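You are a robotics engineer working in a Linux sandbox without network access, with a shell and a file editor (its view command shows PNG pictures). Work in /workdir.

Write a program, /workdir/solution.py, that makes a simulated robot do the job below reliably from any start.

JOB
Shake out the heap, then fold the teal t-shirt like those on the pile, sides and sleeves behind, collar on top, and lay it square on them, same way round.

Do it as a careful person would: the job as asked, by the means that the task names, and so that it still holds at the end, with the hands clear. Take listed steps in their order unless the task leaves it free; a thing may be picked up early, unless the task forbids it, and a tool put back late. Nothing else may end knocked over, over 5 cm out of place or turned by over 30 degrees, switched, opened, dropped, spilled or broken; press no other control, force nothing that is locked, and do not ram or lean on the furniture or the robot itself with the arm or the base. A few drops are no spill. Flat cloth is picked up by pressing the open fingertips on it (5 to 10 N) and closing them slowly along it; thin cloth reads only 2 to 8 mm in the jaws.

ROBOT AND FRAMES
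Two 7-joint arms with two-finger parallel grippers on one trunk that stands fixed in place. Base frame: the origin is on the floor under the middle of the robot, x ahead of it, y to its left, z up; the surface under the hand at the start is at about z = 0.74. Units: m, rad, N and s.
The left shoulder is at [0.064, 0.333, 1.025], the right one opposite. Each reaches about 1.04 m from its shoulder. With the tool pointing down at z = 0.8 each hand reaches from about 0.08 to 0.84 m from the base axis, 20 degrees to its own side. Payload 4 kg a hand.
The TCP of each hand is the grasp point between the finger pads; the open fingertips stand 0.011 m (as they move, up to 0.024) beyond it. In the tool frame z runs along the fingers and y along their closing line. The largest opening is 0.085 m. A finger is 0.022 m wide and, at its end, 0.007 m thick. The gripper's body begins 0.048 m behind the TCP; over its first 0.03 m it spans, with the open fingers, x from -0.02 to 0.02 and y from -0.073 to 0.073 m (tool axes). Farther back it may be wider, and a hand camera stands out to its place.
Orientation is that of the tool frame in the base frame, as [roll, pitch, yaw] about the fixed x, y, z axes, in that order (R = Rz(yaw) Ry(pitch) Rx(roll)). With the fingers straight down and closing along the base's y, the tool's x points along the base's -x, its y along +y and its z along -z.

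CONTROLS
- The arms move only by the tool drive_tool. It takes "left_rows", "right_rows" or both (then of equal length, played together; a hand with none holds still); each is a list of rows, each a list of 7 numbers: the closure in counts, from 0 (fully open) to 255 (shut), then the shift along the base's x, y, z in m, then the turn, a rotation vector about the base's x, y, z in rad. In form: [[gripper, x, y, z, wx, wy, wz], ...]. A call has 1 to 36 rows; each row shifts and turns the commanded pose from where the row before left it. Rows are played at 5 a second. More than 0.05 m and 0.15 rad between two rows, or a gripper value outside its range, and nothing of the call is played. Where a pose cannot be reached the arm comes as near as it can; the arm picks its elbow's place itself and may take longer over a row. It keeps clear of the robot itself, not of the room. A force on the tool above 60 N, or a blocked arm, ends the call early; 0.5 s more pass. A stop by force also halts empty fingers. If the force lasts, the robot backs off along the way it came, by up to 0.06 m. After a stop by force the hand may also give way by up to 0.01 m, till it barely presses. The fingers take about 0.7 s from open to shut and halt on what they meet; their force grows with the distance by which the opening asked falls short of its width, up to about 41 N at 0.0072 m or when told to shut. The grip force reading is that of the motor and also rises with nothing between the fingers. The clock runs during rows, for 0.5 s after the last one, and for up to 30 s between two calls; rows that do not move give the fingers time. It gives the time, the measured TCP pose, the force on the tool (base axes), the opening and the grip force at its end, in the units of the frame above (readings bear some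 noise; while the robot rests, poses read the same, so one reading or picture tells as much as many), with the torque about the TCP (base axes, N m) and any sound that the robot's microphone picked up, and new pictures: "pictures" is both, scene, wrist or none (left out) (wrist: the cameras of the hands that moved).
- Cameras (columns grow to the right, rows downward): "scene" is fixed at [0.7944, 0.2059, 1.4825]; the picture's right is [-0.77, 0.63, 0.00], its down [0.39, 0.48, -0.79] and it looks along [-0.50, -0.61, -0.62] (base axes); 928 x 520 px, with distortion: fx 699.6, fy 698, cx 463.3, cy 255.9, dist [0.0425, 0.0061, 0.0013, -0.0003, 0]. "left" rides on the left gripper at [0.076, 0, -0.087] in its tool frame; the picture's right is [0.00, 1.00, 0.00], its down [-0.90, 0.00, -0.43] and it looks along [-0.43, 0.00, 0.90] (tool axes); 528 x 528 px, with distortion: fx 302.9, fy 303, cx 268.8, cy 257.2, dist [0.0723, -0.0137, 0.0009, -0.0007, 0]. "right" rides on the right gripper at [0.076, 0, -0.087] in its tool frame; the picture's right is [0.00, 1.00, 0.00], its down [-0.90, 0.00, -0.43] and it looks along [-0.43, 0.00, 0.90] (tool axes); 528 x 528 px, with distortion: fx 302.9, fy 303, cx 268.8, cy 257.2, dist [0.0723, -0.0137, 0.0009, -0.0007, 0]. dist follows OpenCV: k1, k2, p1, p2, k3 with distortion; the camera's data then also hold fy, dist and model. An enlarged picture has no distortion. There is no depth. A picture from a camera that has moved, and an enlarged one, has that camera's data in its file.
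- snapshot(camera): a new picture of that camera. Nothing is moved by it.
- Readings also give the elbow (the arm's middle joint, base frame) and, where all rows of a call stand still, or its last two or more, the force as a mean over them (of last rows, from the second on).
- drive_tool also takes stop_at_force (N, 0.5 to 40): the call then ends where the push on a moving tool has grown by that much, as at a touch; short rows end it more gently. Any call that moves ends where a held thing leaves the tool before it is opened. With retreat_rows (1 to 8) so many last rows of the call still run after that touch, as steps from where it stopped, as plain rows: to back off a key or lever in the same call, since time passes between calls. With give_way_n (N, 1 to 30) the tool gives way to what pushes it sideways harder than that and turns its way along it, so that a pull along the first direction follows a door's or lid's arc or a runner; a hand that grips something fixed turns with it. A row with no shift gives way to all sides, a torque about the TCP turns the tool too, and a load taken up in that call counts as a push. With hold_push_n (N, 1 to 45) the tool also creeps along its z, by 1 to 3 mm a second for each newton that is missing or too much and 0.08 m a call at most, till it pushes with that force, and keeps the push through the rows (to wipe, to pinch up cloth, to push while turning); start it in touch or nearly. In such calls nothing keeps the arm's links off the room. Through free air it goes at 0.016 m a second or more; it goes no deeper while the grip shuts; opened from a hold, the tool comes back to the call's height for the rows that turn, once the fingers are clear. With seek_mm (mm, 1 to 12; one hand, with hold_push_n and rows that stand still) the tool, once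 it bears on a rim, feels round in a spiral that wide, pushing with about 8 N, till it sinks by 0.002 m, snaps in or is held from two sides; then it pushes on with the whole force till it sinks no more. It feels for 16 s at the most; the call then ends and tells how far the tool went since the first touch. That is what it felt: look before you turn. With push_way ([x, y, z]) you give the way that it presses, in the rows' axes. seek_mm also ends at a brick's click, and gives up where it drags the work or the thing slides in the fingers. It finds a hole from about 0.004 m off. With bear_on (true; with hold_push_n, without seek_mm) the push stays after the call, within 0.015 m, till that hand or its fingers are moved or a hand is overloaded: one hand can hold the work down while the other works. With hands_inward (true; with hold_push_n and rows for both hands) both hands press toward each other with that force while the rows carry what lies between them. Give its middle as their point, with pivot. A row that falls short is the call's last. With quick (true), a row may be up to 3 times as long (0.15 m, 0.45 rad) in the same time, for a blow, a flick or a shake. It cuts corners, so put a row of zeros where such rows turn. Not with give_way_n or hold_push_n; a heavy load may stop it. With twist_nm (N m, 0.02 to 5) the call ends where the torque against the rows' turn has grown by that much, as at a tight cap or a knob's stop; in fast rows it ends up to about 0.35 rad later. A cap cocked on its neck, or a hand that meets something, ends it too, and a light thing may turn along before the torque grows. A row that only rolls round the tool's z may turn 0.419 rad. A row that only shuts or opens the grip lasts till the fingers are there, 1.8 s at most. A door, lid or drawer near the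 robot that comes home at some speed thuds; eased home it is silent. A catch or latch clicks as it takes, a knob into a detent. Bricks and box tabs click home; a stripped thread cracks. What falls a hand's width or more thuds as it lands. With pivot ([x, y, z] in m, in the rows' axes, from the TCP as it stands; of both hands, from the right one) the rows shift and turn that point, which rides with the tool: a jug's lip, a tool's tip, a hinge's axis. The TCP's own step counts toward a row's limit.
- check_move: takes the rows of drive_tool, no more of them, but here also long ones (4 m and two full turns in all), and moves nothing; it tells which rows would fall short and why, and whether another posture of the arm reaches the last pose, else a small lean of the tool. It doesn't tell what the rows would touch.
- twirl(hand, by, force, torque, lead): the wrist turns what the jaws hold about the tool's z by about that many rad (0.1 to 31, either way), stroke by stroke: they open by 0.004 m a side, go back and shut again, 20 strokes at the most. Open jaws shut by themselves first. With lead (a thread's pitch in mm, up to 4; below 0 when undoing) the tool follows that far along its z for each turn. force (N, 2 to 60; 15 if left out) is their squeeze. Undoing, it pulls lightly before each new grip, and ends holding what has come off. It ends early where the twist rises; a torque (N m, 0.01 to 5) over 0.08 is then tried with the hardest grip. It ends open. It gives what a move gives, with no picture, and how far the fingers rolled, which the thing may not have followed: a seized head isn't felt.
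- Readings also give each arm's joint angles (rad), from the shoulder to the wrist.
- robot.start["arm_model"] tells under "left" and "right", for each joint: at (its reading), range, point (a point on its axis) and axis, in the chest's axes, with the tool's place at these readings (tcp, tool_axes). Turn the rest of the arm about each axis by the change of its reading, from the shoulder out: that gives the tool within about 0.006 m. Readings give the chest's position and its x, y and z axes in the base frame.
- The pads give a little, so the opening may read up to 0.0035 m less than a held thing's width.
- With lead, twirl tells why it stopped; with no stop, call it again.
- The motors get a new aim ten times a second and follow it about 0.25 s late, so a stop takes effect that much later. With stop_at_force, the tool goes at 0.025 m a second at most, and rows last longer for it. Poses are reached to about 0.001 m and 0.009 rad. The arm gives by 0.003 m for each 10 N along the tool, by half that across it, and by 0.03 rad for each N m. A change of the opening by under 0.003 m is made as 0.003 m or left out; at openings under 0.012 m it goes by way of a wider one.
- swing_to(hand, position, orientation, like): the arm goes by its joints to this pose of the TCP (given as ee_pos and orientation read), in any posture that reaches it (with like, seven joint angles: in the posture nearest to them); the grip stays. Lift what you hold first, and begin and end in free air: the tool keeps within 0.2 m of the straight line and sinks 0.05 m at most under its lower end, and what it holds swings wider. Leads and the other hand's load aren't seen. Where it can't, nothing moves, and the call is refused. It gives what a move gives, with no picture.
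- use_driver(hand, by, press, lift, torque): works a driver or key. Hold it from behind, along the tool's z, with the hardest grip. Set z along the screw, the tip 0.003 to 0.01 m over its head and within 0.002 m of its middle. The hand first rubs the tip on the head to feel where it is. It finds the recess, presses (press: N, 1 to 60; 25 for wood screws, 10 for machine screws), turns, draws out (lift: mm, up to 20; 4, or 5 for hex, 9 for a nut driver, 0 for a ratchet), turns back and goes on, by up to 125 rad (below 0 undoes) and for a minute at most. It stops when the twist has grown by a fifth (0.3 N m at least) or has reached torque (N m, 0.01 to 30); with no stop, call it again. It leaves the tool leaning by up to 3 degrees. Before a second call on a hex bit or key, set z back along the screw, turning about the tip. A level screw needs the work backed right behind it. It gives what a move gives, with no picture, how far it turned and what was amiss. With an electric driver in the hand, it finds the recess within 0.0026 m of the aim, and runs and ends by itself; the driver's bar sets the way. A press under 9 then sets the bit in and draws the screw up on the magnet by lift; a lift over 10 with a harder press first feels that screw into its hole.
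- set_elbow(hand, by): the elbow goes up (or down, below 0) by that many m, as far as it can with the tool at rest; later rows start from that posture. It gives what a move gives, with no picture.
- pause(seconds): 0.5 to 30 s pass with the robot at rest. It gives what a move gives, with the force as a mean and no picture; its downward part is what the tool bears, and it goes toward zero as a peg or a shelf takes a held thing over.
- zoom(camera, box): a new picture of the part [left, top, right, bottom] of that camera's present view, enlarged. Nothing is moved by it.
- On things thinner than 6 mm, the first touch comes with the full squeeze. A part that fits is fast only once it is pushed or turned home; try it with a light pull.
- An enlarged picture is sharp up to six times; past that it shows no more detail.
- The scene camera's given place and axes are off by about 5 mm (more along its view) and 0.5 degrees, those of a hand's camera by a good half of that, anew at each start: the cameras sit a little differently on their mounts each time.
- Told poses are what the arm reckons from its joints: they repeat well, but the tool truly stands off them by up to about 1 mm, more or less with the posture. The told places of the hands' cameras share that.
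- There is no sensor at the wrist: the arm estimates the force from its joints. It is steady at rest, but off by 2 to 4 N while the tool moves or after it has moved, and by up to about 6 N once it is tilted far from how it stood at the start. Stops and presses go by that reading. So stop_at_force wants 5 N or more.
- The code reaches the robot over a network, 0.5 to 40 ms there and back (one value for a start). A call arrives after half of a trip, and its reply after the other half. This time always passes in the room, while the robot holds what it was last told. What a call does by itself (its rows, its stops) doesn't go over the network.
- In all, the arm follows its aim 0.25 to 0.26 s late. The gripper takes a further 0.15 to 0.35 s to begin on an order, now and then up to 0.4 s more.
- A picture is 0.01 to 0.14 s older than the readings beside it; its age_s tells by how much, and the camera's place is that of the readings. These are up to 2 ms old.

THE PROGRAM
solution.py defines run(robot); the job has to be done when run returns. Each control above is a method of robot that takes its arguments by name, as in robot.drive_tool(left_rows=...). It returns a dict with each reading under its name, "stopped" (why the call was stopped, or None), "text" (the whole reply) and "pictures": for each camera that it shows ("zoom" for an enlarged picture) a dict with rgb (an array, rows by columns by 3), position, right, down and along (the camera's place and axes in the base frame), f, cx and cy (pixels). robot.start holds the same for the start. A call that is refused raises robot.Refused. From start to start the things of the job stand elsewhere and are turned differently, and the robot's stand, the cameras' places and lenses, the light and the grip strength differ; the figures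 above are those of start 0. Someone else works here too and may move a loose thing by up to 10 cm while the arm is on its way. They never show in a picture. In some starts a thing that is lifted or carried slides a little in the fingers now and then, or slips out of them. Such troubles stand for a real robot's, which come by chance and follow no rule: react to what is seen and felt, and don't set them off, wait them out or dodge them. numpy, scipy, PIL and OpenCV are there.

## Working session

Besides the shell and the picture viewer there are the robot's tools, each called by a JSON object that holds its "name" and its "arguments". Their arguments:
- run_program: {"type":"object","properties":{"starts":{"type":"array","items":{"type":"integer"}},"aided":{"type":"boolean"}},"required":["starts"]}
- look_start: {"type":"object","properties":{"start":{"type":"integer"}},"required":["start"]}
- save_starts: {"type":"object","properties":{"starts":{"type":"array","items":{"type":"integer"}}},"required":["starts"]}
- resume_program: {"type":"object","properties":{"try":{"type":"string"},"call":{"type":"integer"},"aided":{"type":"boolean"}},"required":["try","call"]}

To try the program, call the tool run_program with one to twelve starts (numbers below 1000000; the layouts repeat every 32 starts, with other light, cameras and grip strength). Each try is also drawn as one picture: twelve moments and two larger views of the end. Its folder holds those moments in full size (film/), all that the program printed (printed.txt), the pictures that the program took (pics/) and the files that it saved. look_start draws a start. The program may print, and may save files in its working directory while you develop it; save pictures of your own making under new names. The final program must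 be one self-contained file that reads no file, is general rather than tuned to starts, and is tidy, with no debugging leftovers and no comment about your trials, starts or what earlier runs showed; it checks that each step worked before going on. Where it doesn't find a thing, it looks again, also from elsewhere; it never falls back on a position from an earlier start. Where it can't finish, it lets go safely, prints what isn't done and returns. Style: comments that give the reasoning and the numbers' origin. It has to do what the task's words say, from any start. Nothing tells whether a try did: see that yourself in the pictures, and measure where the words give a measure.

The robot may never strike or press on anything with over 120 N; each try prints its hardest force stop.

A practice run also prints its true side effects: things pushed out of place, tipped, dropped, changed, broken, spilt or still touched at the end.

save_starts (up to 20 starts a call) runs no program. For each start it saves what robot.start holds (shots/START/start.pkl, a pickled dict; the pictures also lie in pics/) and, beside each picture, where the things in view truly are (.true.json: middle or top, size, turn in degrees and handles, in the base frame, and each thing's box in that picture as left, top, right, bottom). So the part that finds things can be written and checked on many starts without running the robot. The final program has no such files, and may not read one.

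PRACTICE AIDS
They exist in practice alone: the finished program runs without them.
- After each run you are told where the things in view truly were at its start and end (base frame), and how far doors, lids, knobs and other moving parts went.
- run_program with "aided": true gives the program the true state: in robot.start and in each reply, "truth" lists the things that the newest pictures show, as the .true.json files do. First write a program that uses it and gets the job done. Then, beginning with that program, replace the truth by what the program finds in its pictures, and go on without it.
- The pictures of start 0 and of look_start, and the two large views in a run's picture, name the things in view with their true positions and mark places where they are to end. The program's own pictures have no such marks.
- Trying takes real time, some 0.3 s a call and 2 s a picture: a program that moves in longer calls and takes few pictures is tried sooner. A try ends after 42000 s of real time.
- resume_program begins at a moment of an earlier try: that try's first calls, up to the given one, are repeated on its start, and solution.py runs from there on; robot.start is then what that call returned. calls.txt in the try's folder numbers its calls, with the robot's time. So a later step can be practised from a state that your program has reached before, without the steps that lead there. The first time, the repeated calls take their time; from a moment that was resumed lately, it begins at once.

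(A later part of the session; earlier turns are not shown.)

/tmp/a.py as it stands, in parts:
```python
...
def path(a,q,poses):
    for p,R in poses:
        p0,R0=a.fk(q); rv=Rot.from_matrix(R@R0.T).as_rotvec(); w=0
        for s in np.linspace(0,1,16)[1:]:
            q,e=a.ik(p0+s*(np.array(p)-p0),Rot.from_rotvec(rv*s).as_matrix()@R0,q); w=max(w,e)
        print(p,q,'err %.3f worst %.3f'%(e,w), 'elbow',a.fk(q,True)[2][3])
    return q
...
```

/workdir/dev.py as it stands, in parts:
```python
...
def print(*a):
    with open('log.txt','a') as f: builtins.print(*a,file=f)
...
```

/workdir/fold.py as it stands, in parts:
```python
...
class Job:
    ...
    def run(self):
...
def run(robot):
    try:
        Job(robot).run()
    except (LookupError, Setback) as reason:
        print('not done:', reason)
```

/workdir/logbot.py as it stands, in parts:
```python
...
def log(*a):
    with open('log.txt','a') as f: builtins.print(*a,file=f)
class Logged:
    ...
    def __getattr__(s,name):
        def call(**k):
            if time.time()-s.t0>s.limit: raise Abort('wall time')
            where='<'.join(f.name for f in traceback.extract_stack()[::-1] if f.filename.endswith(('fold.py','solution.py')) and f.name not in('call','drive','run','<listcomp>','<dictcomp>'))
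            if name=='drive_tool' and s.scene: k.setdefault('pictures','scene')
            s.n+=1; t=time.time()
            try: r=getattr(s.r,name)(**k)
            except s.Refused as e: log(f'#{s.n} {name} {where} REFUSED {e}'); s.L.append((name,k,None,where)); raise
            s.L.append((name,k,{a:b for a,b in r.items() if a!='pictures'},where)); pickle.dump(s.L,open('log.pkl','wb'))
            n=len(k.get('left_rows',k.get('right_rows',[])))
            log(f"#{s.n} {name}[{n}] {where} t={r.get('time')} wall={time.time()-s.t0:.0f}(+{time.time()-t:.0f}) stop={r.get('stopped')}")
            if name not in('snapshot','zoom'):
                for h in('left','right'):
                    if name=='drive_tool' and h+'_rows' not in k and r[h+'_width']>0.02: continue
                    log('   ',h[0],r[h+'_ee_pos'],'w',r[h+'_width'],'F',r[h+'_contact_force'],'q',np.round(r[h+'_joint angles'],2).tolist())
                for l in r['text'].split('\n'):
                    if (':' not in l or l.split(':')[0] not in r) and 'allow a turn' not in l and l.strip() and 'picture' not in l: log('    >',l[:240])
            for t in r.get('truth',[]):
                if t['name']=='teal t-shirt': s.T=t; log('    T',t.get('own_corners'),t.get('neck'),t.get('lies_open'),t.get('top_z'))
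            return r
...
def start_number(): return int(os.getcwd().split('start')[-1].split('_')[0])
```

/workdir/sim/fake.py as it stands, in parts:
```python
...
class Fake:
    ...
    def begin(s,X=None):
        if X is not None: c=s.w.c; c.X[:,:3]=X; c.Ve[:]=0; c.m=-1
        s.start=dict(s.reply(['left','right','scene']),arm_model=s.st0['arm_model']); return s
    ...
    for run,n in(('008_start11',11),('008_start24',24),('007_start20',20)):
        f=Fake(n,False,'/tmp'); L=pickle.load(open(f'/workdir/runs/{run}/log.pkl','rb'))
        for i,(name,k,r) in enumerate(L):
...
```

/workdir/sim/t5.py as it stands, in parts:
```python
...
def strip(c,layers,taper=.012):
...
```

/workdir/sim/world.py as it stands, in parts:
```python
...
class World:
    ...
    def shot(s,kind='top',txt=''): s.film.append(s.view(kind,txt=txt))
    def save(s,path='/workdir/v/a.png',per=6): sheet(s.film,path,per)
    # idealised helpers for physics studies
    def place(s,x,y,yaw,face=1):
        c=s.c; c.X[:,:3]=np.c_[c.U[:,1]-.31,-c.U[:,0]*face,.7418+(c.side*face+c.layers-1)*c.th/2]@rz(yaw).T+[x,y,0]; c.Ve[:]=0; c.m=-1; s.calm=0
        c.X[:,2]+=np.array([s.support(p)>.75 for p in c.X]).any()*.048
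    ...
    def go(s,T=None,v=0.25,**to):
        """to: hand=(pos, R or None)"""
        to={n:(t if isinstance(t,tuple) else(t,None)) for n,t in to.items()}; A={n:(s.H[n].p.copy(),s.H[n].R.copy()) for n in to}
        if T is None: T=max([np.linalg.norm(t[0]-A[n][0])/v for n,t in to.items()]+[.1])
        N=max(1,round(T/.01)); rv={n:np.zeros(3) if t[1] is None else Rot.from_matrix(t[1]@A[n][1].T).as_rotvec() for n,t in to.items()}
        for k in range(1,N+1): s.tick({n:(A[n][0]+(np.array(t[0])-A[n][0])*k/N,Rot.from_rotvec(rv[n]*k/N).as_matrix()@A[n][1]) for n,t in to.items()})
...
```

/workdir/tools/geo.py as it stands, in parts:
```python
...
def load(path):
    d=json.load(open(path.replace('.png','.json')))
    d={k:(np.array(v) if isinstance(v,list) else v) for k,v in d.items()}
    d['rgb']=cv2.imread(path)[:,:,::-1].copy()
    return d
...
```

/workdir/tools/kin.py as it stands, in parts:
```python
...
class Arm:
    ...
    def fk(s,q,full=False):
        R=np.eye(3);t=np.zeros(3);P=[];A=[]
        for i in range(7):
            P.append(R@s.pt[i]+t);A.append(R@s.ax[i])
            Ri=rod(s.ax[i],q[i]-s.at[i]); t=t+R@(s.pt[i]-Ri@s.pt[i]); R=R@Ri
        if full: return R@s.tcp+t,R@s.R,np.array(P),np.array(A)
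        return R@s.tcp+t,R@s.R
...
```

```bash
cd /workdir/sim; cat > /tmp/dbg.py <<'EOF'
import sys; sys.path.insert(0,'/workdir'); sys.path.insert(0,'/workdir/sim')
from fake import *
import fold
n=int(sys.argv[1])
f=Fake(n,True,'/tmp',0,0,c=.024,layers=1,h=.0115); w=f.w
w.place(max(.3,w.pile[0]-.14)+.19,max(w.wall,w.pile[1]-.7)+.34,-np.pi/2,1); w.go(1.); f.begin()
old=f.check
def chk():
    old()
    if f.n>8: print(f.n,'R',f.A['right'].fk(f.q['right'])[0].round(2),f.q['right'].round(2),'L',f.A['left'].fk(f.q['left'])[0].round(2),f.q['left'][:3].round(2))
f.check=chk; fold.MOST_STEPS=1
fold.Job(f).run(); print(f.warn)
EOF
python /tmp/dbg.py 23 | awk 'NR%2==0' | cut -c1-150 | head -50
```

```text
9 R [ 0.52 -0.25  1.27] [ 0.14  0.26 -0.04  0.85  0.01  1.77 -0.17] L [0.41 0.2  1.22] [ 0.27 -0.02 -0.07]
9 R [ 0.52 -0.25  1.27] [ 0.14  0.26 -0.04  0.85  0.01  1.77 -0.17] L [0.41 0.35 1.22] [ 0.09 -0.08  0.14]
12 R [ 0.49 -0.22  1.22] [ 0.19  0.18 -0.06  1.13  0.01  1.6  -0.25] L [0.45 0.3  1.18] [0.14 0.01 0.08]
12 R [ 0.44 -0.17  1.11] [ 0.29  0.11 -0.13  1.53  0.02  1.34 -0.41] L [0.52 0.21 1.08] [ 0.25  0.27 -0.01]
12 R [ 0.38 -0.12  1.01] [ 0.41  0.16 -0.21  1.82  0.04  1.07 -0.63] L [0.59 0.11 0.99] [ 0.36  0.59 -0.05]
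12 R [ 0.32 -0.06  0.9 ] [ 0.6   0.33 -0.26  1.99  0.11  0.81 -0.92] L [0.65 0.02 0.9 ] [ 0.46  0.99 -0.06]
12 R [ 0.29 -0.03  0.78] [ 0.78  0.62 -0.18  2.09  0.24  0.45 -1.14] L [ 0.69 -0.03  0.78] [ 0.5   1.22 -0.07]
13 R [ 0.29 -0.03  0.77] [ 0.78  0.62 -0.18  2.09  0.24  0.44 -1.14] L [ 0.69 -0.03  0.77] [ 0.5   1.22 -0.07]
13 R [ 0.29 -0.03  0.77] [ 0.79  0.64 -0.17  2.1   0.25  0.43 -1.15] L [ 0.69 -0.03  0.77] [ 0.5   1.23 -0.07]
13 R [ 0.29 -0.03  0.76] [ 0.79  0.65 -0.16  2.1   0.25  0.41 -1.15] L [ 0.69 -0.03  0.76] [ 0.5   1.24 -0.07]
15 R [ 0.29 -0.03  0.81] [ 0.73  0.54 -0.22  2.05  0.21  0.57 -1.1 ] L [ 0.69 -0.03  0.81] [ 0.5   1.16 -0.07]
15 R [ 0.31 -0.03  0.91] [ 0.64  0.37 -0.29  1.9   0.13  0.89 -1.  ] L [ 0.71 -0.03  0.91] [ 0.48  1.03 -0.07]
15 R [ 0.34 -0.05  1.  ] [ 0.55  0.28 -0.31  1.71  0.09  1.17 -0.82] L [ 0.73 -0.02  1.  ] [ 0.46  0.92 -0.07]
15 R [ 0.39 -0.08  1.07] [ 0.44  0.27 -0.3   1.47  0.08  1.41 -0.56] L [ 0.77 -0.    1.07] [ 0.42  0.84 -0.05]
15 R [ 0.43 -0.1   1.15] [ 0.36  0.32 -0.28  1.16  0.09  1.67 -0.33] L [0.8  0.02 1.14] [ 0.38  0.78 -0.04]
15 R [ 0.48 -0.16  1.18] [ 0.23  0.38 -0.28  0.95  0.11  1.82 -0.  ] L [0.82 0.03 1.18] [ 0.37  0.75 -0.01]
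15 R [ 0.53 -0.24  1.18] [ 0.05  0.45 -0.29  0.85  0.13  1.86  0.42] L [0.82 0.03 1.18] [0.38 0.75 0.03]
15 R [ 0.6  -0.3   1.18] [-0.06  0.56 -0.31  0.67  0.18  1.84  0.78] L [0.82 0.03 1.18] [0.39 0.75 0.06]
17 R [ 0.63 -0.33  1.16] [-0.11  0.62 -0.33  0.66  0.21  1.77  0.95] L [0.82 0.03 1.16] [0.4  0.77 0.08]
17 R [ 0.61 -0.31  1.11] [-0.1   0.64 -0.33  0.79  0.2   1.74  0.92] L [0.8  0.04 1.1 ] [0.4  0.81 0.09]
17 R [ 0.57 -0.29  1.05] [-0.12  0.52 -0.35  1.19  0.17  1.46  0.84] L [0.76 0.06 1.05] [0.39 0.85 0.09]
17 R [ 0.52 -0.26  0.99] [-0.09  0.45 -0.37  1.51  0.17  1.22  0.75] L [0.72 0.09 0.99] [0.37 0.91 0.09]
17 R [ 0.46 -0.22  0.93] [-0.02  0.4  -0.38  1.79  0.18  0.98  0.62] L [0.66 0.12 0.94] [0.36 0.88 0.08]
17 R [ 0.4  -0.19  0.87] [ 0.1   0.41 -0.38  2.02  0.22  0.74  0.43] L [0.6  0.16 0.88] [0.35 0.74 0.08]
17 R [ 0.34 -0.15  0.81] [ 0.32  0.48 -0.31  2.21  0.31  0.49  0.17] L [0.54 0.19 0.83] [0.32 0.69 0.07]
18 R [ 0.32 -0.14  0.78] [ 0.43  0.55 -0.24  2.26  0.36  0.37  0.07] L [0.52 0.2  0.83] [0.31 0.65 0.07]
19 R [ 0.32 -0.14  0.88] [ 0.27  0.31 -0.43  2.15  0.19  0.72  0.22] L [0.52 0.2  0.93] [0.32 0.51 0.08]
20 R [ 0.42 -0.14  0.96] [ 0.26  0.32 -0.29  1.79  0.11  1.   -0.07] L [0.51 0.24 1.  ] [0.22 0.36 0.03]
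20 R [ 0.53 -0.13  1.03] [ 0.3   0.43 -0.16  1.35  0.07  1.27 -0.46] L [0.5  0.27 1.08] [ 0.13  0.25 -0.01]
20 R [ 0.53 -0.13  1.19] [ 0.3   0.34 -0.16  1.    0.06  1.6  -0.44] L [0.5  0.27 1.21] [ 0.13  0.17 -0.  ]
not done: the shirt could not be folded onto the pile
```

```bash
cd /workdir; sed -i "s/'q',np.round(r\[h+'_joint angles'\],2).tolist())/'q',np.round(r[h+'_joint angles'],2).tolist(),'e',np.round(r[h+'_elbow'],2).tolist())/" logbot.py
cat > solution.py <<'EOF'
import sys; sys.path.insert(0,'/workdir')
import numpy as np, traceback, shutil
import fold, logbot
from logbot import log
fold.print=log
S=(0.033,0.017,0)
V={0:(.05,.05,7,(0,)),1:(.05,.05,9,(0,)),2:(.05,.07,7,S),5:(.035,.05,7,(0,)),9:(.05,.05,6,(0,)),10:(.05,.07,7,(0,)),
   16:(.035,.035,9,(0,)),19:(.05,.05,7,S),23:(.06,.06,7,(0,)),27:(.05,.05,7,(0,)),29:(.05,.05,9,S),31:(.05,.07,9,(0,))}
def run(robot):
    shutil.copy('/workdir/fold.py','fold_used.txt')
    fold.PINCH_WIDTH,fold.FOLD_PINCH_WIDTH,fold.PUSH,fold.CLOSING=v=V[logbot.start_number()%32]; log('variant',v)
    try: fold.run(logbot.Logged(robot,8400))
    except (Exception,logbot.Abort): log(traceback.format_exc()); print('failed')
EOF
python -c "import solution"
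```

```text
(no output)
```

{"name": "run_program", "arguments": {"starts": [0,1,2,5,9,10,16,19,23,27,29,31], "aided": true}}

```text
start 0: the simulator could not run this start; take another

start 1: the program ran to its end; ended at 190 s after 86 calls; force stops 0; side effects: shop tee is still touched; picture: runs/011_start1/film.png
truly, at the start (base frame, m): teal t-shirt middle [0.611, -0.505, 0.786], its own corners (two of the hem, then the upper outer ends) [[0.504, -0.505, 0.742], [0.541, -0.509, 0.741], [0.539, -0.58, 0.77], [0.533, -0.567, 0.744]], the middle of its top edge [0.674, -0.501, 0.818], 13% lying open; folded teal t-shirt middle [0.444, 0.057, 0.775], turned -89.0 degrees; folded teal t-shirt middle [0.462, 0.05, 0.755], turned -92.0 degrees; stock board middle [0.452, 0.053, 0.743], turned -90.0 degrees
truly, at the end (base frame, m): teal t-shirt middle [0.402, -0.266, 0.765], its own corners (two of the hem, then the upper outer ends) [[0.323, 0.08, 0.812], [0.348, -0.064, 0.791], [0.449, -0.519, 0.742], [0.652, -0.252, 0.744]], the middle of its top edge [0.408, -0.501, 0.758], 40% lying open; folded teal t-shirt middle [0.444, 0.057, 0.775], turned -89.0 degrees; folded teal t-shirt middle [0.461, 0.05, 0.755], turned -92.0 degrees; stock board middle [0.452, 0.053, 0.743], turned -90.0 degrees
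failed

start 2: the program ran to its end; ended at 181 s after 80 calls; force stops 0; side effects: shop tee is still touched; picture: runs/011_start2/film.png
truly, at the start (base frame, m): teal t-shirt middle [0.628, -0.351, 0.786], its own corners (two of the hem, then the upper outer ends) [[0.546, -0.282, 0.742], [0.572, -0.308, 0.741], [0.524, -0.361, 0.77], [0.529, -0.348, 0.744]], the middle of its top edge [0.678, -0.389, 0.819], 12% lying open; folded teal t-shirt middle [0.487, 0.161, 0.775], turned -79.0 degrees; folded teal t-shirt middle [0.503, 0.164, 0.755], turned -81.0 degrees; stock board middle [0.496, 0.159, 0.743], turned -80.0 degrees
truly, at the end (base frame, m): teal t-shirt middle [0.787, -0.198, 1.281], its own corners (two of the hem, then the upper outer ends) [[0.841, -0.222, 1.342], [0.784, 0.185, 1.442], [0.836, -0.29, 1.225], [0.763, -0.404, 1.002]], the middle of its top edge [0.795, -0.425, 1.386], 16% lying open
failed

start 5: the simulator could not run this start; take another

start 9: the program ran to its end; ended at 188 s after 104 calls; force stops 0; side effects: none; picture: runs/011_start9/film.png
truly, at the start (base frame, m): teal t-shirt middle [0.582, -0.271, 0.786], its own corners (two of the hem, then the upper outer ends) [[0.476, -0.255, 0.742], [0.511, -0.264, 0.741], [0.499, -0.334, 0.77], [0.495, -0.32, 0.744]], the middle of its top edge [0.644, -0.277, 0.819], 12% lying open
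truly, at the end (base frame, m): teal t-shirt middle [0.417, 0.049, 0.762], its own corners (two of the hem, then the upper outer ends) [[0.582, 0.322, 0.787], [0.324, 0.348, 0.787], [0.481, -0.03, 0.751], [0.601, -0.17, 0.741]], the middle of its top edge [0.297, -0.192, 0.748], 54% lying open

start 10: the program ran to its end; ended at 189 s after 87 calls; force stops 0; side effects: shop tee on the floor; picture: runs/011_start10/film.png
truly, at the start (base frame, m): teal t-shirt middle [0.691, -0.271, 0.786], its own corners (two of the hem, then the upper outer ends) [[0.609, -0.2, 0.742], [0.634, -0.227, 0.741], [0.586, -0.279, 0.77], [0.591, -0.266, 0.744]], the middle of its top edge [0.74, -0.309, 0.819], 12% lying open
truly, at the end (base frame, m): 
failed

start 16: the program ran to its end; ended at 200 s after 97 calls; force stops 0; side effects: shop tee is still touched; picture: runs/011_start16/film.png
truly, at the start (base frame, m): teal t-shirt middle [0.654, -0.273, 0.786], its own corners (two of the hem, then the upper outer ends) [[0.565, -0.213, 0.742], [0.593, -0.237, 0.741], [0.551, -0.294, 0.77], [0.554, -0.281, 0.744]], the middle of its top edge [0.707, -0.306, 0.818], 12% lying open; folded teal t-shirt middle [0.495, 0.184, 0.775], turned -97.0 degrees; folded teal t-shirt middle [0.51, 0.171, 0.755], turned -100.0 degrees; stock board middle [0.502, 0.179, 0.743], turned -98.0 degrees
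truly, at the end (base frame, m): teal t-shirt middle [0.733, 0.071, 0.851], its own corners (two of the hem, then the upper outer ends) [[0.881, 0.127, 1.181], [0.86, 0.154, 0.771], [0.518, -0.115, 0.741], [0.663, 0.093, 0.779]], the middle of its top edge [0.589, 0.001, 0.742], 17% lying open; folded teal t-shirt middle [0.509, 0.171, 0.755], turned -100.0 degrees; stock board middle [0.501, 0.179, 0.743], turned -98.0 degrees; folded teal t-shirt middle [0.487, 0.187, 0.775], turned -98.0 degrees
failed

start 19: the simulator could not run this start; take another

start 23: the simulator could not run this start; take another

start 27: the program ran to its end; ended at 178 s after 81 calls; force stops 0; side effects: shop tee is still touched; picture: runs/011_start27/film.png
truly, at the start (base frame, m): teal t-shirt middle [0.626, -0.295, 0.786], its own corners (two of the hem, then the upper outer ends) [[0.518, -0.289, 0.742], [0.555, -0.295, 0.741], [0.548, -0.366, 0.77], [0.543, -0.352, 0.744]], the middle of its top edge [0.688, -0.296, 0.818], 13% lying open; folded teal t-shirt middle [0.407, 0.275, 0.775], turned -89.0 degrees; folded teal t-shirt middle [0.425, 0.268, 0.755], turned -92.0 degrees; stock board middle [0.416, 0.271, 0.743], turned -91.0 degrees
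truly, at the end (base frame, m): teal t-shirt middle [0.761, 0.137, 0.856], its own corners (two of the hem, then the upper outer ends) [[0.539, -0.093, 0.745], [0.694, 0.177, 0.742], [0.814, 0.223, 1.18], [0.614, 0.048, 0.741]], the middle of its top edge [0.818, 0.221, 0.827], 18% lying open; folded teal t-shirt middle [0.425, 0.268, 0.755], turned -92.0 degrees; stock board middle [0.415, 0.271, 0.743], turned -91.0 degrees; folded teal t-shirt middle [0.407, 0.275, 0.775], turned -89.0 degrees
failed

start 29: the simulator could not run this start; take another

start 31: the program ran to its end; ended at 191 s after 83 calls; force stops 0; side effects: shop tee is still touched; picture: runs/011_start31/film.png
truly, at the start (base frame, m): teal t-shirt middle [0.569, -0.274, 0.786], its own corners (two of the hem, then the upper outer ends) [[0.469, -0.236, 0.742], [0.501, -0.253, 0.741], [0.474, -0.318, 0.77], [0.474, -0.304, 0.744]], the middle of its top edge [0.629, -0.293, 0.818], 12% lying open; folded teal t-shirt middle [0.435, 0.303, 0.775], turned -96.0 degrees; folded teal t-shirt middle [0.45, 0.289, 0.755], turned -98.0 degrees; stock board middle [0.442, 0.298, 0.743], turned -97.0 degrees
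truly, at the end (base frame, m): teal t-shirt middle [0.739, -0.121, 1.008], its own corners (two of the hem, then the upper outer ends) [[0.822, 0.075, 0.863], [0.637, -0.207, 0.851], [0.684, -0.236, 0.945], [0.854, 0.067, 0.917]], the middle of its top edge [0.723, -0.156, 0.841], 11% lying open
failed
```

```bash
cd /workdir
ls runs | grep 011; for s in 0 1 2 5 9 10 16 19 23 27 29 31; do echo "== $s"; grep -E "^(variant|shirt at|setback|not done|logbot|fold\.)|REFUSED" runs/011_start$s/log.txt | cut -c1-150; grep "^#" runs/011_start$s/log.txt | tail -1 | cut -c1-150; done
```

```text
011_start0
011_start1
011_start10
011_start16
011_start19
011_start2
011_start23
011_start27
011_start29
011_start31
011_start5
011_start9
== 0
variant (0.05, 0.05, 7, (0,))
shirt at [ 1.34e-01 -8.26e-01  1.35e+02], outline 0.00, body 0.00, print []
#8 drive_tool[4] move<grasp_heap<step t=16.9 wall=129(+84) stop=None
== 1
variant (0.05, 0.05, 9, (0,))
shirt at [  1.084  -0.836 130.   ], outline 0.00, body 0.00, print []
shirt at [  0.498  -0.257 -56.195], outline 0.34, body 0.86, print []
logbot.Abort: wall time
#86 drive_tool[7] move<take_shoulder<shake_out<step t=190.0 wall=8446(+140) stop=None
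== 2
variant (0.05, 0.07, 7, (0.033, 0.017, 0))
shirt at [ 0.114 -0.836 50.   ], outline 0.00, body 0.00, print []
logbot.Abort: wall time
#80 drive_tool[12] move<spread<lay_flat<shake_out<step t=180.9 wall=8414(+171) stop=None
== 5
variant (0.035, 0.05, 7, (0,))
shirt at [ 1.094 -0.826 30.   ], outline 0.00, body 0.00, print []
shirt at [  0.485  -0.184 -87.604], outline 0.42, body 0.91, print [[ 0.485 -0.198]]
#56 drive_tool[3] press<pinch<fold_across<step t=115.4 wall=5270(+130) stop=None
== 9
variant (0.05, 0.05, 6, (0,))
shirt at [6.38000e-01 1.70000e-02 1.05594e+02], outline 0.13, body 0.17, print []
shirt at [ 3.4500e-01  1.2000e-02 -9.7473e+01], outline 0.29, body 0.65, print []
setback: the fingers found nothing to press on
shirt at [ 2.35000e-01 -3.50000e-02 -1.68893e+02], outline 0.22, body 0.67, print []
setback: the fingers found nothing to press on
shirt at [ 2.35000e-01 -3.30000e-02 -1.69278e+02], outline 0.22, body 0.67, print []
setback: no cloth in the right hand
shirt at [ 2.35000e-01 -3.50000e-02 -1.68812e+02], outline 0.22, body 0.67, print []
setback: no cloth in the right hand
shirt at [ 3.4500e-01  1.1000e-02 -9.7392e+01], outline 0.29, body 0.65, print []
setback: no cloth in the right hand
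not done: the shirt could not be folded onto the pile
#104 snapshot[0] photo<take_photos<look t=None wall=6608(+1) stop=None
== 10
variant (0.05, 0.07, 7, (0,))
shirt at [ 0.124 -0.826 10.   ], outline 0.00, body 0.00, print []
shirt at [ 6.1000e-01 -6.0000e-03 -6.3842e+01], outline 0.24, body 0.67, print []
setback: the shirt is not in view
fold.Setback: the shirt is not in view
logbot.Abort: wall time
#87 drive_tool[5] move<look t=188.7 wall=8538(+195) stop=None
== 16
variant (0.035, 0.035, 9, (0,))
shirt at [  0.164  -0.846 -85.   ], outline 0.00, body 0.00, print []
shirt at [  0.486  -0.182 -88.117], outline 0.41, body 0.87, print []
shirt at [  0.568  -0.206 -89.277], outline 0.35, body 0.90, print []
setback: no cloth in the left hand
shirt at [4.17000e-01 7.40000e-02 1.23362e+02], outline 0.18, body 0.70, print []
logbot.Abort: wall time
#97 drive_tool[9] press<pinch<take_extreme<take_sleeve<shake_out<step t=199.7 wall=8477(+145) stop=None
== 19
variant (0.05, 0.05, 7, (0.033, 0.017, 0))
shirt at [  0.104  -0.826 -95.   ], outline 0.00, body 0.00, print []
#43 drive_tool[9] press<pinch<take_extreme<take_shoulder<shake_out<step t=99.0 wall=4385(+169) stop=None
== 23
variant (0.06, 0.06, 7, (0,))
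shirt at [  0.104  -0.826 -95.   ], outline 0.00, body 0.00, print []
#43 drive_tool[1] press<pinch<take_extreme<take_shoulder<shake_out<step t=95.0 wall=4521(+246) stop=None
== 27
variant (0.05, 0.05, 7, (0,))
shirt at [  0.134  -0.826 -10.   ], outline 0.00, body 0.00, print []
shirt at [ 0.465  0.103 96.748], outline 0.29, body 0.92, print []
logbot.Abort: wall time
#81 drive_tool[5] move<pinch<take_extreme<take_sleeve<shake_out<step t=177.9 wall=8488(+154) stop=None
== 29
variant (0.05, 0.05, 9, (0.033, 0.017, 0))
shirt at [ 0.114 -0.786 35.   ], outline 0.00, body 0.00, print []
#47 drive_tool[1] press<pinch<take_extreme<take_hem<shake_out<step t=98.7 wall=4475(+74) stop=None
== 31
variant (0.05, 0.07, 9, (0,))
shirt at [ 0.124 -0.796 35.   ], outline 0.00, body 0.00, print []
shirt at [ 3.96000e-01 -2.10000e-02 -1.07049e+02], outline 0.39, body 0.81, print []
shirt at [ 4.6400e-01 -6.0000e-02 -9.1307e+01], outline 0.42, body 0.94, print []
shirt at [  0.477  -0.092 -83.239], outline 0.38, body 0.94, print [[ 0.503 -0.114]]
logbot.Abort: wall time
#83 drive_tool[16] move<carry<fold_across<step t=191.4 wall=8683(+321) stop=None
```

```bash
cd /workdir; cat > tools/lg.py <<'EOF'
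# usage: lg.py run [from [to]] : compact log
import sys,pickle,re,numpy as np
d='/workdir/runs/'+sys.argv[1]; a=int(sys.argv[2]) if len(sys.argv)>2 else 1; b=int(sys.argv[3]) if len(sys.argv)>3 else 999
L=pickle.load(open(d+'/log.pkl','rb')); T=open(d+'/log.txt').read(); W={int(m[0]):m[1] for m in re.findall(r'#(\d+) .*wall=\d+\(\+(\d+)\)',T)}
X={}; n=0
for l in T.split('\n'):
    if l.startswith('#'): n=int(l.split()[0][1:])
    elif l.strip() and not l.startswith(('    l ','    r ','    T ')): X.setdefault(n,[]).append(l.strip()[:170])
t0=0
for i,(name,k,r,w) in enumerate(L,1):
    t=r.get('time',t0) if r else t0
    if a<=i<=b:
        s=f"{i} {'<'.join(w.split('<')[:3])[:34]}"
        if r and 'time' in r:
            s+=f" {t-t0:.1f}s/{W.get(i)}"
            for h in('left','right'):
                if h+'_rows' in k or r[h+'_width']<.02: s+=f" {h[0]}({','.join('%.3f'%x for x in r[h+'_ee_pos'])} w{r[h+'_width']*1000:.1f} F{r[h+'_contact_force'][2]:.0f})"
            if r['stopped']: s+=' STOP '+re.sub(r'stopped in row|the force on the tool changed by as much|; the commanded.*','',r['stopped'])[:50]
        print(s)
        for x in X.get(i,[]): print('      ',x)
    t0=t
EOF
for s in 0 5 19 23 29; do echo == $s; ls runs/011_start$s | tr '\n' ' '; n=$(grep -c "^#" runs/011_start$s/log.txt); python tools/lg.py 011_start$s $((n-4)); done; python tools/lg.py 011_start31
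```

```text
== 0
fold_used.txt log.pkl log.txt pics printed.txt solution.py 4 photo<take_photos<survey
5 photo<take_photos<survey
       shirt at [ 1.34e-01 -8.26e-01  1.35e+02], outline 0.00, body 0.00, print []
6 move<grasp_heap<step 2.5s/8 l(0.495,0.207,1.171 w85.2 F-1) r(0.630,-0.378,1.042 w85.2 F-3)
7 photo<grasp_heap<step
8 move<grasp_heap<step 2.2s/84 r(0.644,-0.377,0.840 w85.2 F-0)
== 5
fold_used.txt log.pkl log.txt pics printed.txt solution.py 52 photo<take_photos<look
53 photo<take_photos<look
       shirt at [  0.485  -0.184 -87.604], outline 0.42, body 0.91, print [[ 0.485 -0.198]]
54 move<pinch<fold_across 2.8s/32 l(0.681,-0.077,0.778 w35.5 F2) r(0.332,-0.092,0.777 w35.2 F2)
55 press<pinch<fold_across 1.7s/181 l(0.681,-0.076,0.767 w35.5 F5) r(0.332,-0.091,0.769 w35.2 F2)
56 press<pinch<fold_across 1.1s/130 l(0.681,-0.076,0.767 w35.5 F7) r(0.333,-0.091,0.768 w35.5 F5)
== 19
fold_used.txt log.pkl log.txt pics printed.txt solution.py 39 move<release<take_shoulder 1.0s/61 l(0.317,0.263,0.817 w6.4 F0) r(0.313,-0.350,0.902 w35.6 F-1)
40 move<take_shoulder<shake_out 2.6s/238 l(0.317,0.263,0.817 w6.4 F0) r(0.625,-0.179,1.121 w84.8 F0)
41 photo<extreme<take_extreme
42 move<pinch<take_extreme 1.9s/131 l(0.317,0.264,0.817 w6.4 F-0) r(0.633,0.028,0.789 w50.0 F1)
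43 press<pinch<take_extreme 2.3s/169 l(0.317,0.263,0.817 w6.4 F-0) r(0.633,0.026,0.768 w50.4 F6)
== 23
fold_used.txt log.pkl log.txt pics printed.txt solution.py 39 photo<extreme<take_extreme
40 move<pinch<take_extreme 1.9s/147 l(0.305,0.270,0.821 w7.8 F6) r(0.589,0.078,0.790 w60.3 F2)
41 press<pinch<take_extreme 2.4s/225 l(0.305,0.270,0.821 w7.8 F6) r(0.587,0.077,0.761 w60.7 F3)
42 press<pinch<take_extreme 1.1s/119 l(0.305,0.270,0.821 w7.8 F6) r(0.588,0.077,0.760 w60.7 F6)
43 press<pinch<take_extreme 2.4s/246 l(0.305,0.270,0.821 w7.8 F6) r(0.587,0.079,0.766 w5.2 F7)
== 29
fold_used.txt log.pkl log.txt pics printed.txt solution.py 43 photo<extreme<take_extreme
44 move<pinch<take_extreme 2.8s/58 l(0.752,-0.066,0.781 w50.6 F1)
45 press<pinch<take_extreme 2.3s/141 l(0.753,-0.067,0.766 w50.9 F8)
46 press<pinch<take_extreme 1.5s/77 l(0.754,-0.068,0.768 w30.7 F11)
47 press<pinch<take_extreme 1.4s/74 l(0.755,-0.067,0.769 w15.7 F9)
1 unpark<survey 4.6s/12 l(0.450,0.120,1.101 w85.3 F-2) r(0.450,-0.280,1.100 w85.3 F1)
2 unpark<survey 3.7s/9
3 unpark<survey 7.3s/16
4 photo<take_photos<survey
5 photo<take_photos<survey
       shirt at [ 0.124 -0.796 35.   ], outline 0.00, body 0.00, print []
6 move<grasp_heap<step 1.9s/5 l(0.494,0.389,1.171 w85.3 F-1) r(0.571,-0.276,1.041 w85.3 F1)
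7 photo<grasp_heap<step
8 move<grasp_heap<step 1.4s/24 r(0.582,-0.271,0.842 w85.3 F1)
9 grip<grasp_heap<step 3.5s/317 r(0.582,-0.271,0.842 w7.3 F2)
10 move<hang<take_hem 2.2s/243 l(0.494,0.390,1.171 w85.3 F-1) r(0.649,-0.112,1.170 w6.7 F-0)
11 move<hang<take_hem 1.9s/221 r(0.710,0.039,1.552 w6.7 F-1)
12 move<shake<hang 2.1s/218 r(0.712,0.039,1.550 w6.7 F-0)
13 move<take_hem<shake_out 4.8s/249 r(0.369,-0.250,0.882 w6.5 F2)
14 grip<take_hem<shake_out 1.5s/67 r(0.369,-0.250,0.882 w85.3 F2)
15 move<take_hem<shake_out 2.2s/24 l(0.562,0.055,1.070 w85.3 F-0) r(0.674,-0.281,1.171 w85.3 F0)
16 photo<extreme<take_extreme
17 move<pinch<take_extreme 2.4s/49 l(0.589,-0.059,0.788 w50.5 F-1)
18 press<pinch<take_extreme 2.3s/89 l(0.590,-0.060,0.765 w50.8 F7)
19 press<pinch<take_extreme 5.5s/286 l(0.589,-0.062,0.769 w8.4 F9)
20 move<hang<take_sleeve 3.1s/120 l(0.568,0.016,1.162 w8.1 F-2) r(0.675,-0.280,1.171 w85.3 F0)
21 move<hang<take_sleeve 2.9s/115 l(0.541,0.089,1.559 w8.1 F-3)
22 move<shake<hang 2.5s/155 l(0.541,0.090,1.558 w8.1 F-2)
23 move<take_sleeve<shake_out 3.7s/182 l(0.821,0.239,1.207 w7.6 F-1) r(0.514,-0.142,1.071 w85.3 F1)
24 photo<extreme<take_sleeve
25 photo<extreme<take_extreme
26 move<pinch<take_extreme 1.9s/66 l(0.821,0.239,1.208 w7.6 F-1) r(0.589,0.070,0.790 w50.5 F1)
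27 press<pinch<take_extreme 2.3s/70 l(0.821,0.238,1.207 w7.6 F-1) r(0.588,0.069,0.766 w50.5 F2)
28 press<pinch<take_extreme 1.1s/43 l(0.820,0.238,1.207 w7.6 F-1) r(0.589,0.070,0.763 w50.8 F7)
29 press<pinch<take_extreme 5.5s/275 l(0.820,0.238,1.207 w7.6 F-1) r(0.590,0.071,0.766 w4.3 F9)
30 move<spread<shake_out 2.8s/127 l(0.741,0.261,1.315 w7.6 F-2) r(0.738,-0.279,1.309 w4.3 F0)
31 feel<spread<shake_out 2.9s/125 l(0.741,0.321,1.316 w7.6 F-1) r(0.738,-0.293,1.309 w4.3 F1)
32 move<spread<shake_out 0.7s/32 l(0.740,0.315,1.316 w7.6 F-2) r(0.738,-0.293,1.309 w4.3 F1)
33 move<shake<spread 1.8s/73 l(0.736,0.313,1.325 w7.6 F2) r(0.734,-0.294,1.319 w4.3 F4)
34 move<carry<spread 4.0s/216 l(0.310,0.330,0.819 w7.6 F2) r(0.308,-0.275,0.792 w4.3 F0)
35 grip<release<take_shoulder 1.4s/88 l(0.311,0.331,0.818 w7.6 F4) r(0.309,-0.275,0.792 w35.1 F0)
36 move<release<take_shoulder 1.7s/113 l(0.310,0.331,0.818 w7.6 F4) r(0.305,-0.274,0.902 w35.1 F0)
37 move<take_shoulder<shake_out 2.2s/109 l(0.310,0.331,0.818 w7.6 F3) r(0.618,-0.112,1.121 w84.8 F0)
38 photo<extreme<take_extreme
39 move<pinch<take_extreme 1.6s/83 l(0.310,0.331,0.818 w7.6 F2) r(0.621,-0.012,0.787 w50.0 F2)
40 press<pinch<take_extreme 2.3s/203 l(0.310,0.331,0.818 w7.6 F3) r(0.620,-0.013,0.763 w50.0 F6)
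41 press<pinch<take_extreme 5.5s/520 l(0.310,0.331,0.818 w7.6 F3) r(0.621,-0.010,0.766 w4.9 F9)
42 move<spread<lay_flat 4.4s/503 l(0.760,0.198,1.454 w7.3 F-2) r(0.759,-0.280,1.449 w4.1 F0)
43 feel<spread<lay_flat 2.9s/269 l(0.759,0.254,1.455 w7.3 F-2) r(0.759,-0.290,1.448 w4.1 F0)
44 move<spread<lay_flat 0.7s/69 l(0.759,0.248,1.455 w7.3 F-2) r(0.758,-0.291,1.449 w4.1 F0)
45 move<shake<spread 1.8s/146 l(0.757,0.246,1.458 w6.7 F-1) r(0.757,-0.290,1.451 w4.1 F2)
46 move<carry<spread 5.0s/470 l(0.311,0.259,0.825 w6.7 F-0) r(0.309,-0.278,0.800 w4.1 F1)
47 grip<release<lay_flat 2.4s/160 l(0.311,0.258,0.824 w34.8 F-0) r(0.309,-0.278,0.800 w34.8 F0)
48 move<release<lay_flat 1.1s/37 l(0.302,0.259,0.924 w34.8 F-1) r(0.304,-0.276,0.902 w34.8 F-0)
49 move<look 2.3s/9 l(0.494,0.311,1.272 w84.8 F-2) r(0.524,-0.093,1.271 w84.8 F0)
50 photo<take_photos<look
51 photo<take_photos<look
       shirt at [ 3.96000e-01 -2.10000e-02 -1.07049e+02], outline 0.39, body 0.81, print []
52 move<pinch<turn_over 2.5s/16 l(0.691,0.237,0.779 w50.0 F0) r(0.545,-0.253,0.778 w50.0 F-0)
53 press<pinch<turn_over 1.7s/61 l(0.691,0.238,0.763 w50.5 F7) r(0.545,-0.252,0.764 w50.5 F6)
54 press<pinch<turn_over 5.5s/214 l(0.692,0.236,0.766 w5.1 F9) r(0.546,-0.250,0.767 w2.4 F9)
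55 move<spread<lay_flat 3.2s/94 l(0.758,0.238,1.449 w4.9 F-1) r(0.758,-0.279,1.451 w2.4 F-0)
56 feel<spread<lay_flat 2.9s/70 l(0.758,0.297,1.449 w5.1 F-0) r(0.758,-0.293,1.450 w2.4 F0)
57 move<spread<lay_flat 0.8s/19 l(0.759,0.290,1.450 w4.9 F-1) r(0.758,-0.293,1.450 w2.4 F0)
58 move<shake<spread 1.7s/41 l(0.757,0.289,1.452 w4.9 F-2) r(0.756,-0.294,1.454 w2.4 F2)
59 move<carry<spread 4.9s/170 l(0.307,0.304,0.824 w4.9 F-0) r(0.307,-0.274,0.798 w2.4 F-0)
60 grip<release<lay_flat 1.3s/50 l(0.307,0.305,0.824 w34.8 F-0) r(0.307,-0.274,0.799 w35.1 F1)
61 move<release<lay_flat 1.1s/29 l(0.305,0.304,0.925 w34.8 F-2) r(0.305,-0.275,0.902 w35.1 F-1)
62 move<look 2.3s/16 l(0.495,0.311,1.273 w85.3 F-1) r(0.524,-0.093,1.272 w85.3 F2)
63 photo<take_photos<look
64 photo<take_photos<look
       shirt at [ 4.6400e-01 -6.0000e-02 -9.1307e+01], outline 0.42, body 0.94, print []
65 move<pinch<turn_over 2.4s/17 l(0.676,0.199,0.778 w50.5 F0) r(0.672,-0.242,0.778 w50.5 F1)
66 press<pinch<turn_over 1.7s/90 l(0.676,0.200,0.763 w50.8 F9) r(0.671,-0.242,0.763 w50.5 F4)
67 press<pinch<turn_over 1.2s/53 l(0.676,0.200,0.763 w50.8 F9) r(0.671,-0.241,0.762 w50.8 F8)
68 press<pinch<turn_over 5.5s/211 l(0.677,0.198,0.766 w6.7 F9) r(0.673,-0.239,0.766 w4.3 F8)
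69 move<spread<lay_flat 2.7s/80 l(0.758,0.168,1.446 w3.5 F-2) r(0.758,-0.278,1.450 w4.3 F1)
70 feel<spread<lay_flat 2.4s/55 l(0.756,0.193,1.448 w3.5 F-1) r(0.757,-0.277,1.449 w4.3 F1) STOP  2 (left hand):  as was asked
71 move<spread<lay_flat 0.7s/19 l(0.758,0.187,1.449 w3.5 F-2) r(0.758,-0.278,1.450 w4.3 F0)
72 move<shake<spread 1.7s/48 l(0.755,0.185,1.449 w3.5 F-1) r(0.756,-0.278,1.451 w4.3 F1)
73 move<carry<spread 4.9s/209 l(0.309,0.183,0.826 w3.5 F-1) r(0.308,-0.276,0.801 w4.3 F0)
74 grip<release<lay_flat 1.8s/65 l(0.310,0.183,0.826 w34.3 F-2) r(0.308,-0.276,0.801 w35.6 F-1)
75 move<release<lay_flat 1.1s/27 l(0.302,0.185,0.925 w34.8 F-2) r(0.303,-0.277,0.902 w35.6 F-0)
76 move<look 3.0s/19 l(0.495,0.310,1.271 w85.3 F-1) r(0.524,-0.093,1.270 w84.8 F0)
77 photo<take_photos<look
78 photo<take_photos<look
       shirt at [  0.477  -0.092 -83.239], outline 0.38, body 0.94, print [[ 0.503 -0.114]]
79 move<pinch<fold_across 3.7s/32 l(0.676,0.021,0.778 w50.0 F-2) r(0.301,-0.025,0.778 w50.0 F1)
80 press<pinch<fold_across 1.7s/58 l(0.677,0.019,0.763 w50.5 F8) r(0.302,-0.024,0.766 w50.0 F4)
81 press<pinch<fold_across 1.1s/46 l(0.677,0.019,0.763 w50.8 F9) r(0.302,-0.024,0.765 w50.5 F8)
82 press<pinch<fold_across 5.6s/319 l(0.678,0.018,0.766 w5.7 F9) r(0.303,-0.023,0.768 w6.7 F9)
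83 move<carry<fold_across 4.5s/321 l(0.819,0.059,1.171 w3.5 F-1) r(0.640,-0.278,1.183 w5.9 F0)
       Traceback (most recent call last):
       File "solution.py", line 12, in run
       try: fold.run(logbot.Logged(robot,8400))
       ~~~~~~~~^^^^^^^^^^^^^^^^^^^^^^^^^^^
       File "/workdir/fold.py", line 830, in run
       Job(robot).run()
       ~~~~~~~~~~~~~~^^
       File "/workdir/fold.py", line 814, in run
       finished = self.step()
       File "/workdir/fold.py", line 790, in step
       self.fold_across(view, pose)
       ~~~~~~~~~~~~~~~~^^^^^^^^^^^^
       File "/workdir/fold.py", line 739, in fold_across
       arms.call('pause', seconds=0.5)
       ~~~~~~~~~^^^^^^^^^^^^^^^^^^^^^^
       File "/workdir/fold.py", line 291, in call
       reply = getattr(self.robot, name)(**arguments)
       File "/workdir/logbot.py", line 11, in call
       if time.time()-s.t0>s.limit: raise Abort('wall time')
       ^^^^^^^^^^^^^^^^^^^^^^^^
       logbot.Abort: wall time
```

```bash
cd /workdir; python - <<'EOF'
import pickle,re,glob,numpy as np
for s in (1,2,5,9,10,16,19,23,27,29,31):
    d=f'runs/011_start{s}'; L=pickle.load(open(d+'/log.pkl','rb')); T=open(d+'/log.txt').read(); W={int(m[0]):int(m[1]) for m in re.findall(r'#(\d+) .*wall=\d+\(\+(\d+)\)',T)}
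    t=0; o=[]
    for i,(n,k,r,w) in enumerate(L,1):
        if not r or 'time' not in r: continue
        dt=r['time']-t; t=r['time']
        hs=[h for h in('left','right') if h+'_rows' in k]
        if hs and (w.startswith('press') or w.startswith('grip<grasp')) and k[hs[0]+'_rows'][0][0]==255:
            o.append(f"{i}:{[x for x in w.split('<') if x.startswith(('take_h','take_s','fold','turn','grasp'))][0].replace('take_','')[:6]} {dt:.1f}/{W[i]} "+'+'.join('%.1f'%(r[h+'_width']*1000) for h in hs)+('!' if r['stopped'] else ''))
    print(s,T.split('\n')[0][8:],' | '.join(o))
    print('    slowest',sorted([(W[i],i,L[i-1][3].split('<')[0]+'<'+L[i-1][3].split('<')[1]) for i in W if '<' in L[i-1][3]],reverse=True)[:4])
EOF
```

```text
1 (0.05, 0.05, 9, (0,)) 9:grasp_ 2.7/248 8.0 | 20:hem 2.2/118 4.0 | 30:sleeve 3.1/169 3.6 | 42:should 5.6/377 4.4 | 57:grasp_ 5.6/247 6.8 | 68:hem 5.6/219 4.4 | 78:sleeve 3.1/157 4.4
    slowest [(511, 47, 'move<carry'), (377, 42, 'press<pinch'), (289, 48, 'grip<release'), (259, 13, 'move<take_hem')]
2 (0.05, 0.07, 7, (0.033, 0.017, 0)) 9:grasp_ 2.8/263 8.7 | 21:hem 5.5/269 6.1 | 37:sleeve 5.6/387 6.5 | 50:hem 5.6/507 6.8 | 62:sleeve 5.6/250 8.4 | 79:should 5.6/256 6.1
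    slowest [(507, 50, 'press<pinch'), (387, 37, 'press<pinch'), (366, 41, 'move<take_hem'), (295, 13, 'move<take_hem')]
5 (0.035, 0.05, 7, (0,)) 9:grasp_ 2.7/262 7.7 | 19:hem 2.1/91 2.7 | 31:sleeve 2.4/113 4.4 | 43:should 2.4/117 2.7
    slowest [(348, 10, 'move<hang'), (343, 48, 'move<carry'), (302, 11, 'move<hang'), (284, 13, 'move<take_hem')]
9 (0.05, 0.05, 6, (0,)) 9:grasp_ 2.7/235 7.1 | 21:hem 2.6/106 6.4 | 33:sleeve 3.1/143 3.7 | 48:should 5.5/454 2.8 | 84:grasp_ 1.6/5 0.0 | 92:grasp_ 1.5/5 0.0 | 101:grasp_ 1.4/18 0.0
    slowest [(481, 53, 'move<carry'), (479, 49, 'move<spread'), (454, 48, 'press<pinch'), (295, 10, 'move<hang')]
10 (0.05, 0.07, 7, (0,)) 9:grasp_ 2.8/263 9.9 | 19:hem 2.3/111 8.3 | 32:sleeve 2.2/119 7.2 | 42:hem 2.4/111 6.7 | 51:sleeve 2.6/296 4.0 | 64:should 5.6/245 5.6 | 79:grasp_ 2.1/81 6.4
    slowest [(355, 52, 'move<spread'), (333, 11, 'move<hang'), (296, 51, 'press<pinch'), (275, 56, 'move<carry')]
16 (0.035, 0.035, 9, (0,)) 9:grasp_ 3.0/263 7.9 | 20:hem 1.7/87 4.8 | 29:sleeve 2.6/151 4.3 | 41:should 1.3/66 2.9 | 55:turn_o 2.3/275 2.4+2.4 | 69:turn_o 1.3/39 0.0+1.9 | 78:grasp_ 5.6/325 3.1 | 89:hem 5.5/257 7.7
    slowest [(325, 78, 'press<pinch'), (284, 13, 'move<take_hem'), (275, 56, 'move<spread'), (275, 55, 'press<pinch')]
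19 (0.05, 0.05, 7, (0.033, 0.017, 0)) 9:grasp_ 3.6/341 7.6 | 21:hem 5.5/248 8.4 | 32:sleeve 5.5/260 4.8
    slowest [(341, 9, 'grip<grasp_heap'), (281, 10, 'move<hang'), (260, 32, 'press<pinch'), (249, 11, 'move<hang')]
23 (0.06, 0.06, 7, (0,)) 9:grasp_ 2.8/255 8.1 | 20:hem 2.4/111 8.5 | 30:sleeve 5.6/294 5.9 | 43:should 2.4/246 5.2
    slowest [(328, 10, 'move<hang'), (294, 30, 'press<pinch'), (255, 9, 'grip<grasp_heap'), (249, 24, 'move<take_sleeve')]
27 (0.05, 0.05, 7, (0,)) 9:grasp_ 3.0/269 7.1 | 21:hem 2.1/108 7.6 | 33:sleeve 2.7/148 4.0 | 46:should 2.4/382 3.2 | 63:grasp_ 2.8/127 3.6 | 74:hem 5.5/277 4.0
    slowest [(507, 47, 'move<spread'), (382, 46, 'press<pinch'), (301, 44, 'press<pinch'), (295, 11, 'move<hang')]
29 (0.05, 0.05, 9, (0.033, 0.017, 0)) 9:grasp_ 2.8/228 6.7 | 21:hem 5.6/325 8.0 | 36:sleeve 1.7/96 5.1
    slowest [(333, 13, 'move<take_hem'), (325, 21, 'press<pinch'), (233, 25, 'move<take_sleeve'), (228, 40, 'move<take_hem')]
31 (0.05, 0.07, 9, (0,)) 9:grasp_ 3.5/317 7.3 | 19:hem 5.5/286 8.4 | 29:sleeve 5.5/275 4.3 | 41:should 5.5/520 4.9 | 54:turn_o 5.5/214 5.1+2.4 | 68:turn_o 5.5/211 6.7+4.3 | 82:fold_a 5.6/319 5.7+6.7
    slowest [(520, 41, 'press<pinch'), (503, 42, 'move<spread'), (470, 46, 'move<carry'), (321, 83, 'move<carry')]
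```

```bash
cd /workdir; cat > tools/film.py <<'EOF'
# usage: film.py height width run:calls ...   calls like 12,15s,16l,17r (default camera: what exists, scene first)
import sys,cv2,numpy as np,os,pickle,glob
H=int(sys.argv[1]); W=int(sys.argv[2]); ims=[]
for a in sys.argv[3:]:
    run,calls=a.split(':'); d='/workdir/runs/'+run
    for c in calls.split(','):
        cam={'s':'scene','l':'left','r':'right'}.get(c[-1]); n=int(c.rstrip('slr'))
        f=[x for x in sorted(glob.glob(f'{d}/pics/{n:03d}_*.png'),reverse=True) if cam is None or cam in x]
        if not f: continue
        im=cv2.imread(f[0]); im=cv2.resize(im,(int(im.shape[1]*H/im.shape[0]),H),interpolation=cv2.INTER_AREA)
        cv2.putText(im,run.split('start')[-1]+':'+c,(3,14),0,0.5,(0,0,255),1); ims.append(im)
rows=[[]]
for im in ims:
    if sum(i.shape[1] for i in rows[-1])+im.shape[1]>W and rows[-1]: rows.append([])
    rows[-1].append(im)
rows=[np.hstack(r) for r in rows]; w=max(r.shape[1] for r in rows)
if os.path.exists('/workdir/v/a.png'): os.remove('/workdir/v/a.png')
cv2.imwrite('/workdir/v/a.png',np.vstack([np.pad(r,((0,0),(0,w-r.shape[1]),(0,0))) for r in rows]))
EOF
ls runs/011_start31/pics | grep png | tr '\n' ' ' | cut -c1-900; python tools/film.py 220 1600 011_start31:12,13,16,19,22,23,25,29,33,34,38,41,45,46,50,51,59,63,64,73,77,78,82,83
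```

```text
000_left.png 000_right.png 000_scene.png 001_scene.png 005_left.png 006_right.png 007_scene.png 008_right.png 009_scene.png 010_scene.png 011_scene.png 012_scene.png 013_scene.png 014_scene.png 015_scene.png 016_scene.png 017_left.png 018_scene.png 019_scene.png 020_scene.png 021_scene.png 022_scene.png 023_scene.png 024_scene.png 025_right.png 026_right.png 027_scene.png 028_scene.png 029_scene.png 030_scene.png 031_scene.png 032_scene.png 033_scene.png 034_scene.png 035_scene.png 036_scene.png 037_scene.png 038_scene.png 039_right.png 040_scene.png 041_scene.png 042_scene.png 043_scene.png 044_scene.png 045_scene.png 046_scene.png 047_scene.png 048_scene.png 049_scene.png 050_scene.png 051_left.png 052_right.png 053_scene.png 054_scene.png 055_scene.png 056_scene.png 057_scene.png 058_scene.png 059_scene.png 060_scene.png 061_scene.png 062_scene.png 063_scene.png 064_left.png 065_right
```

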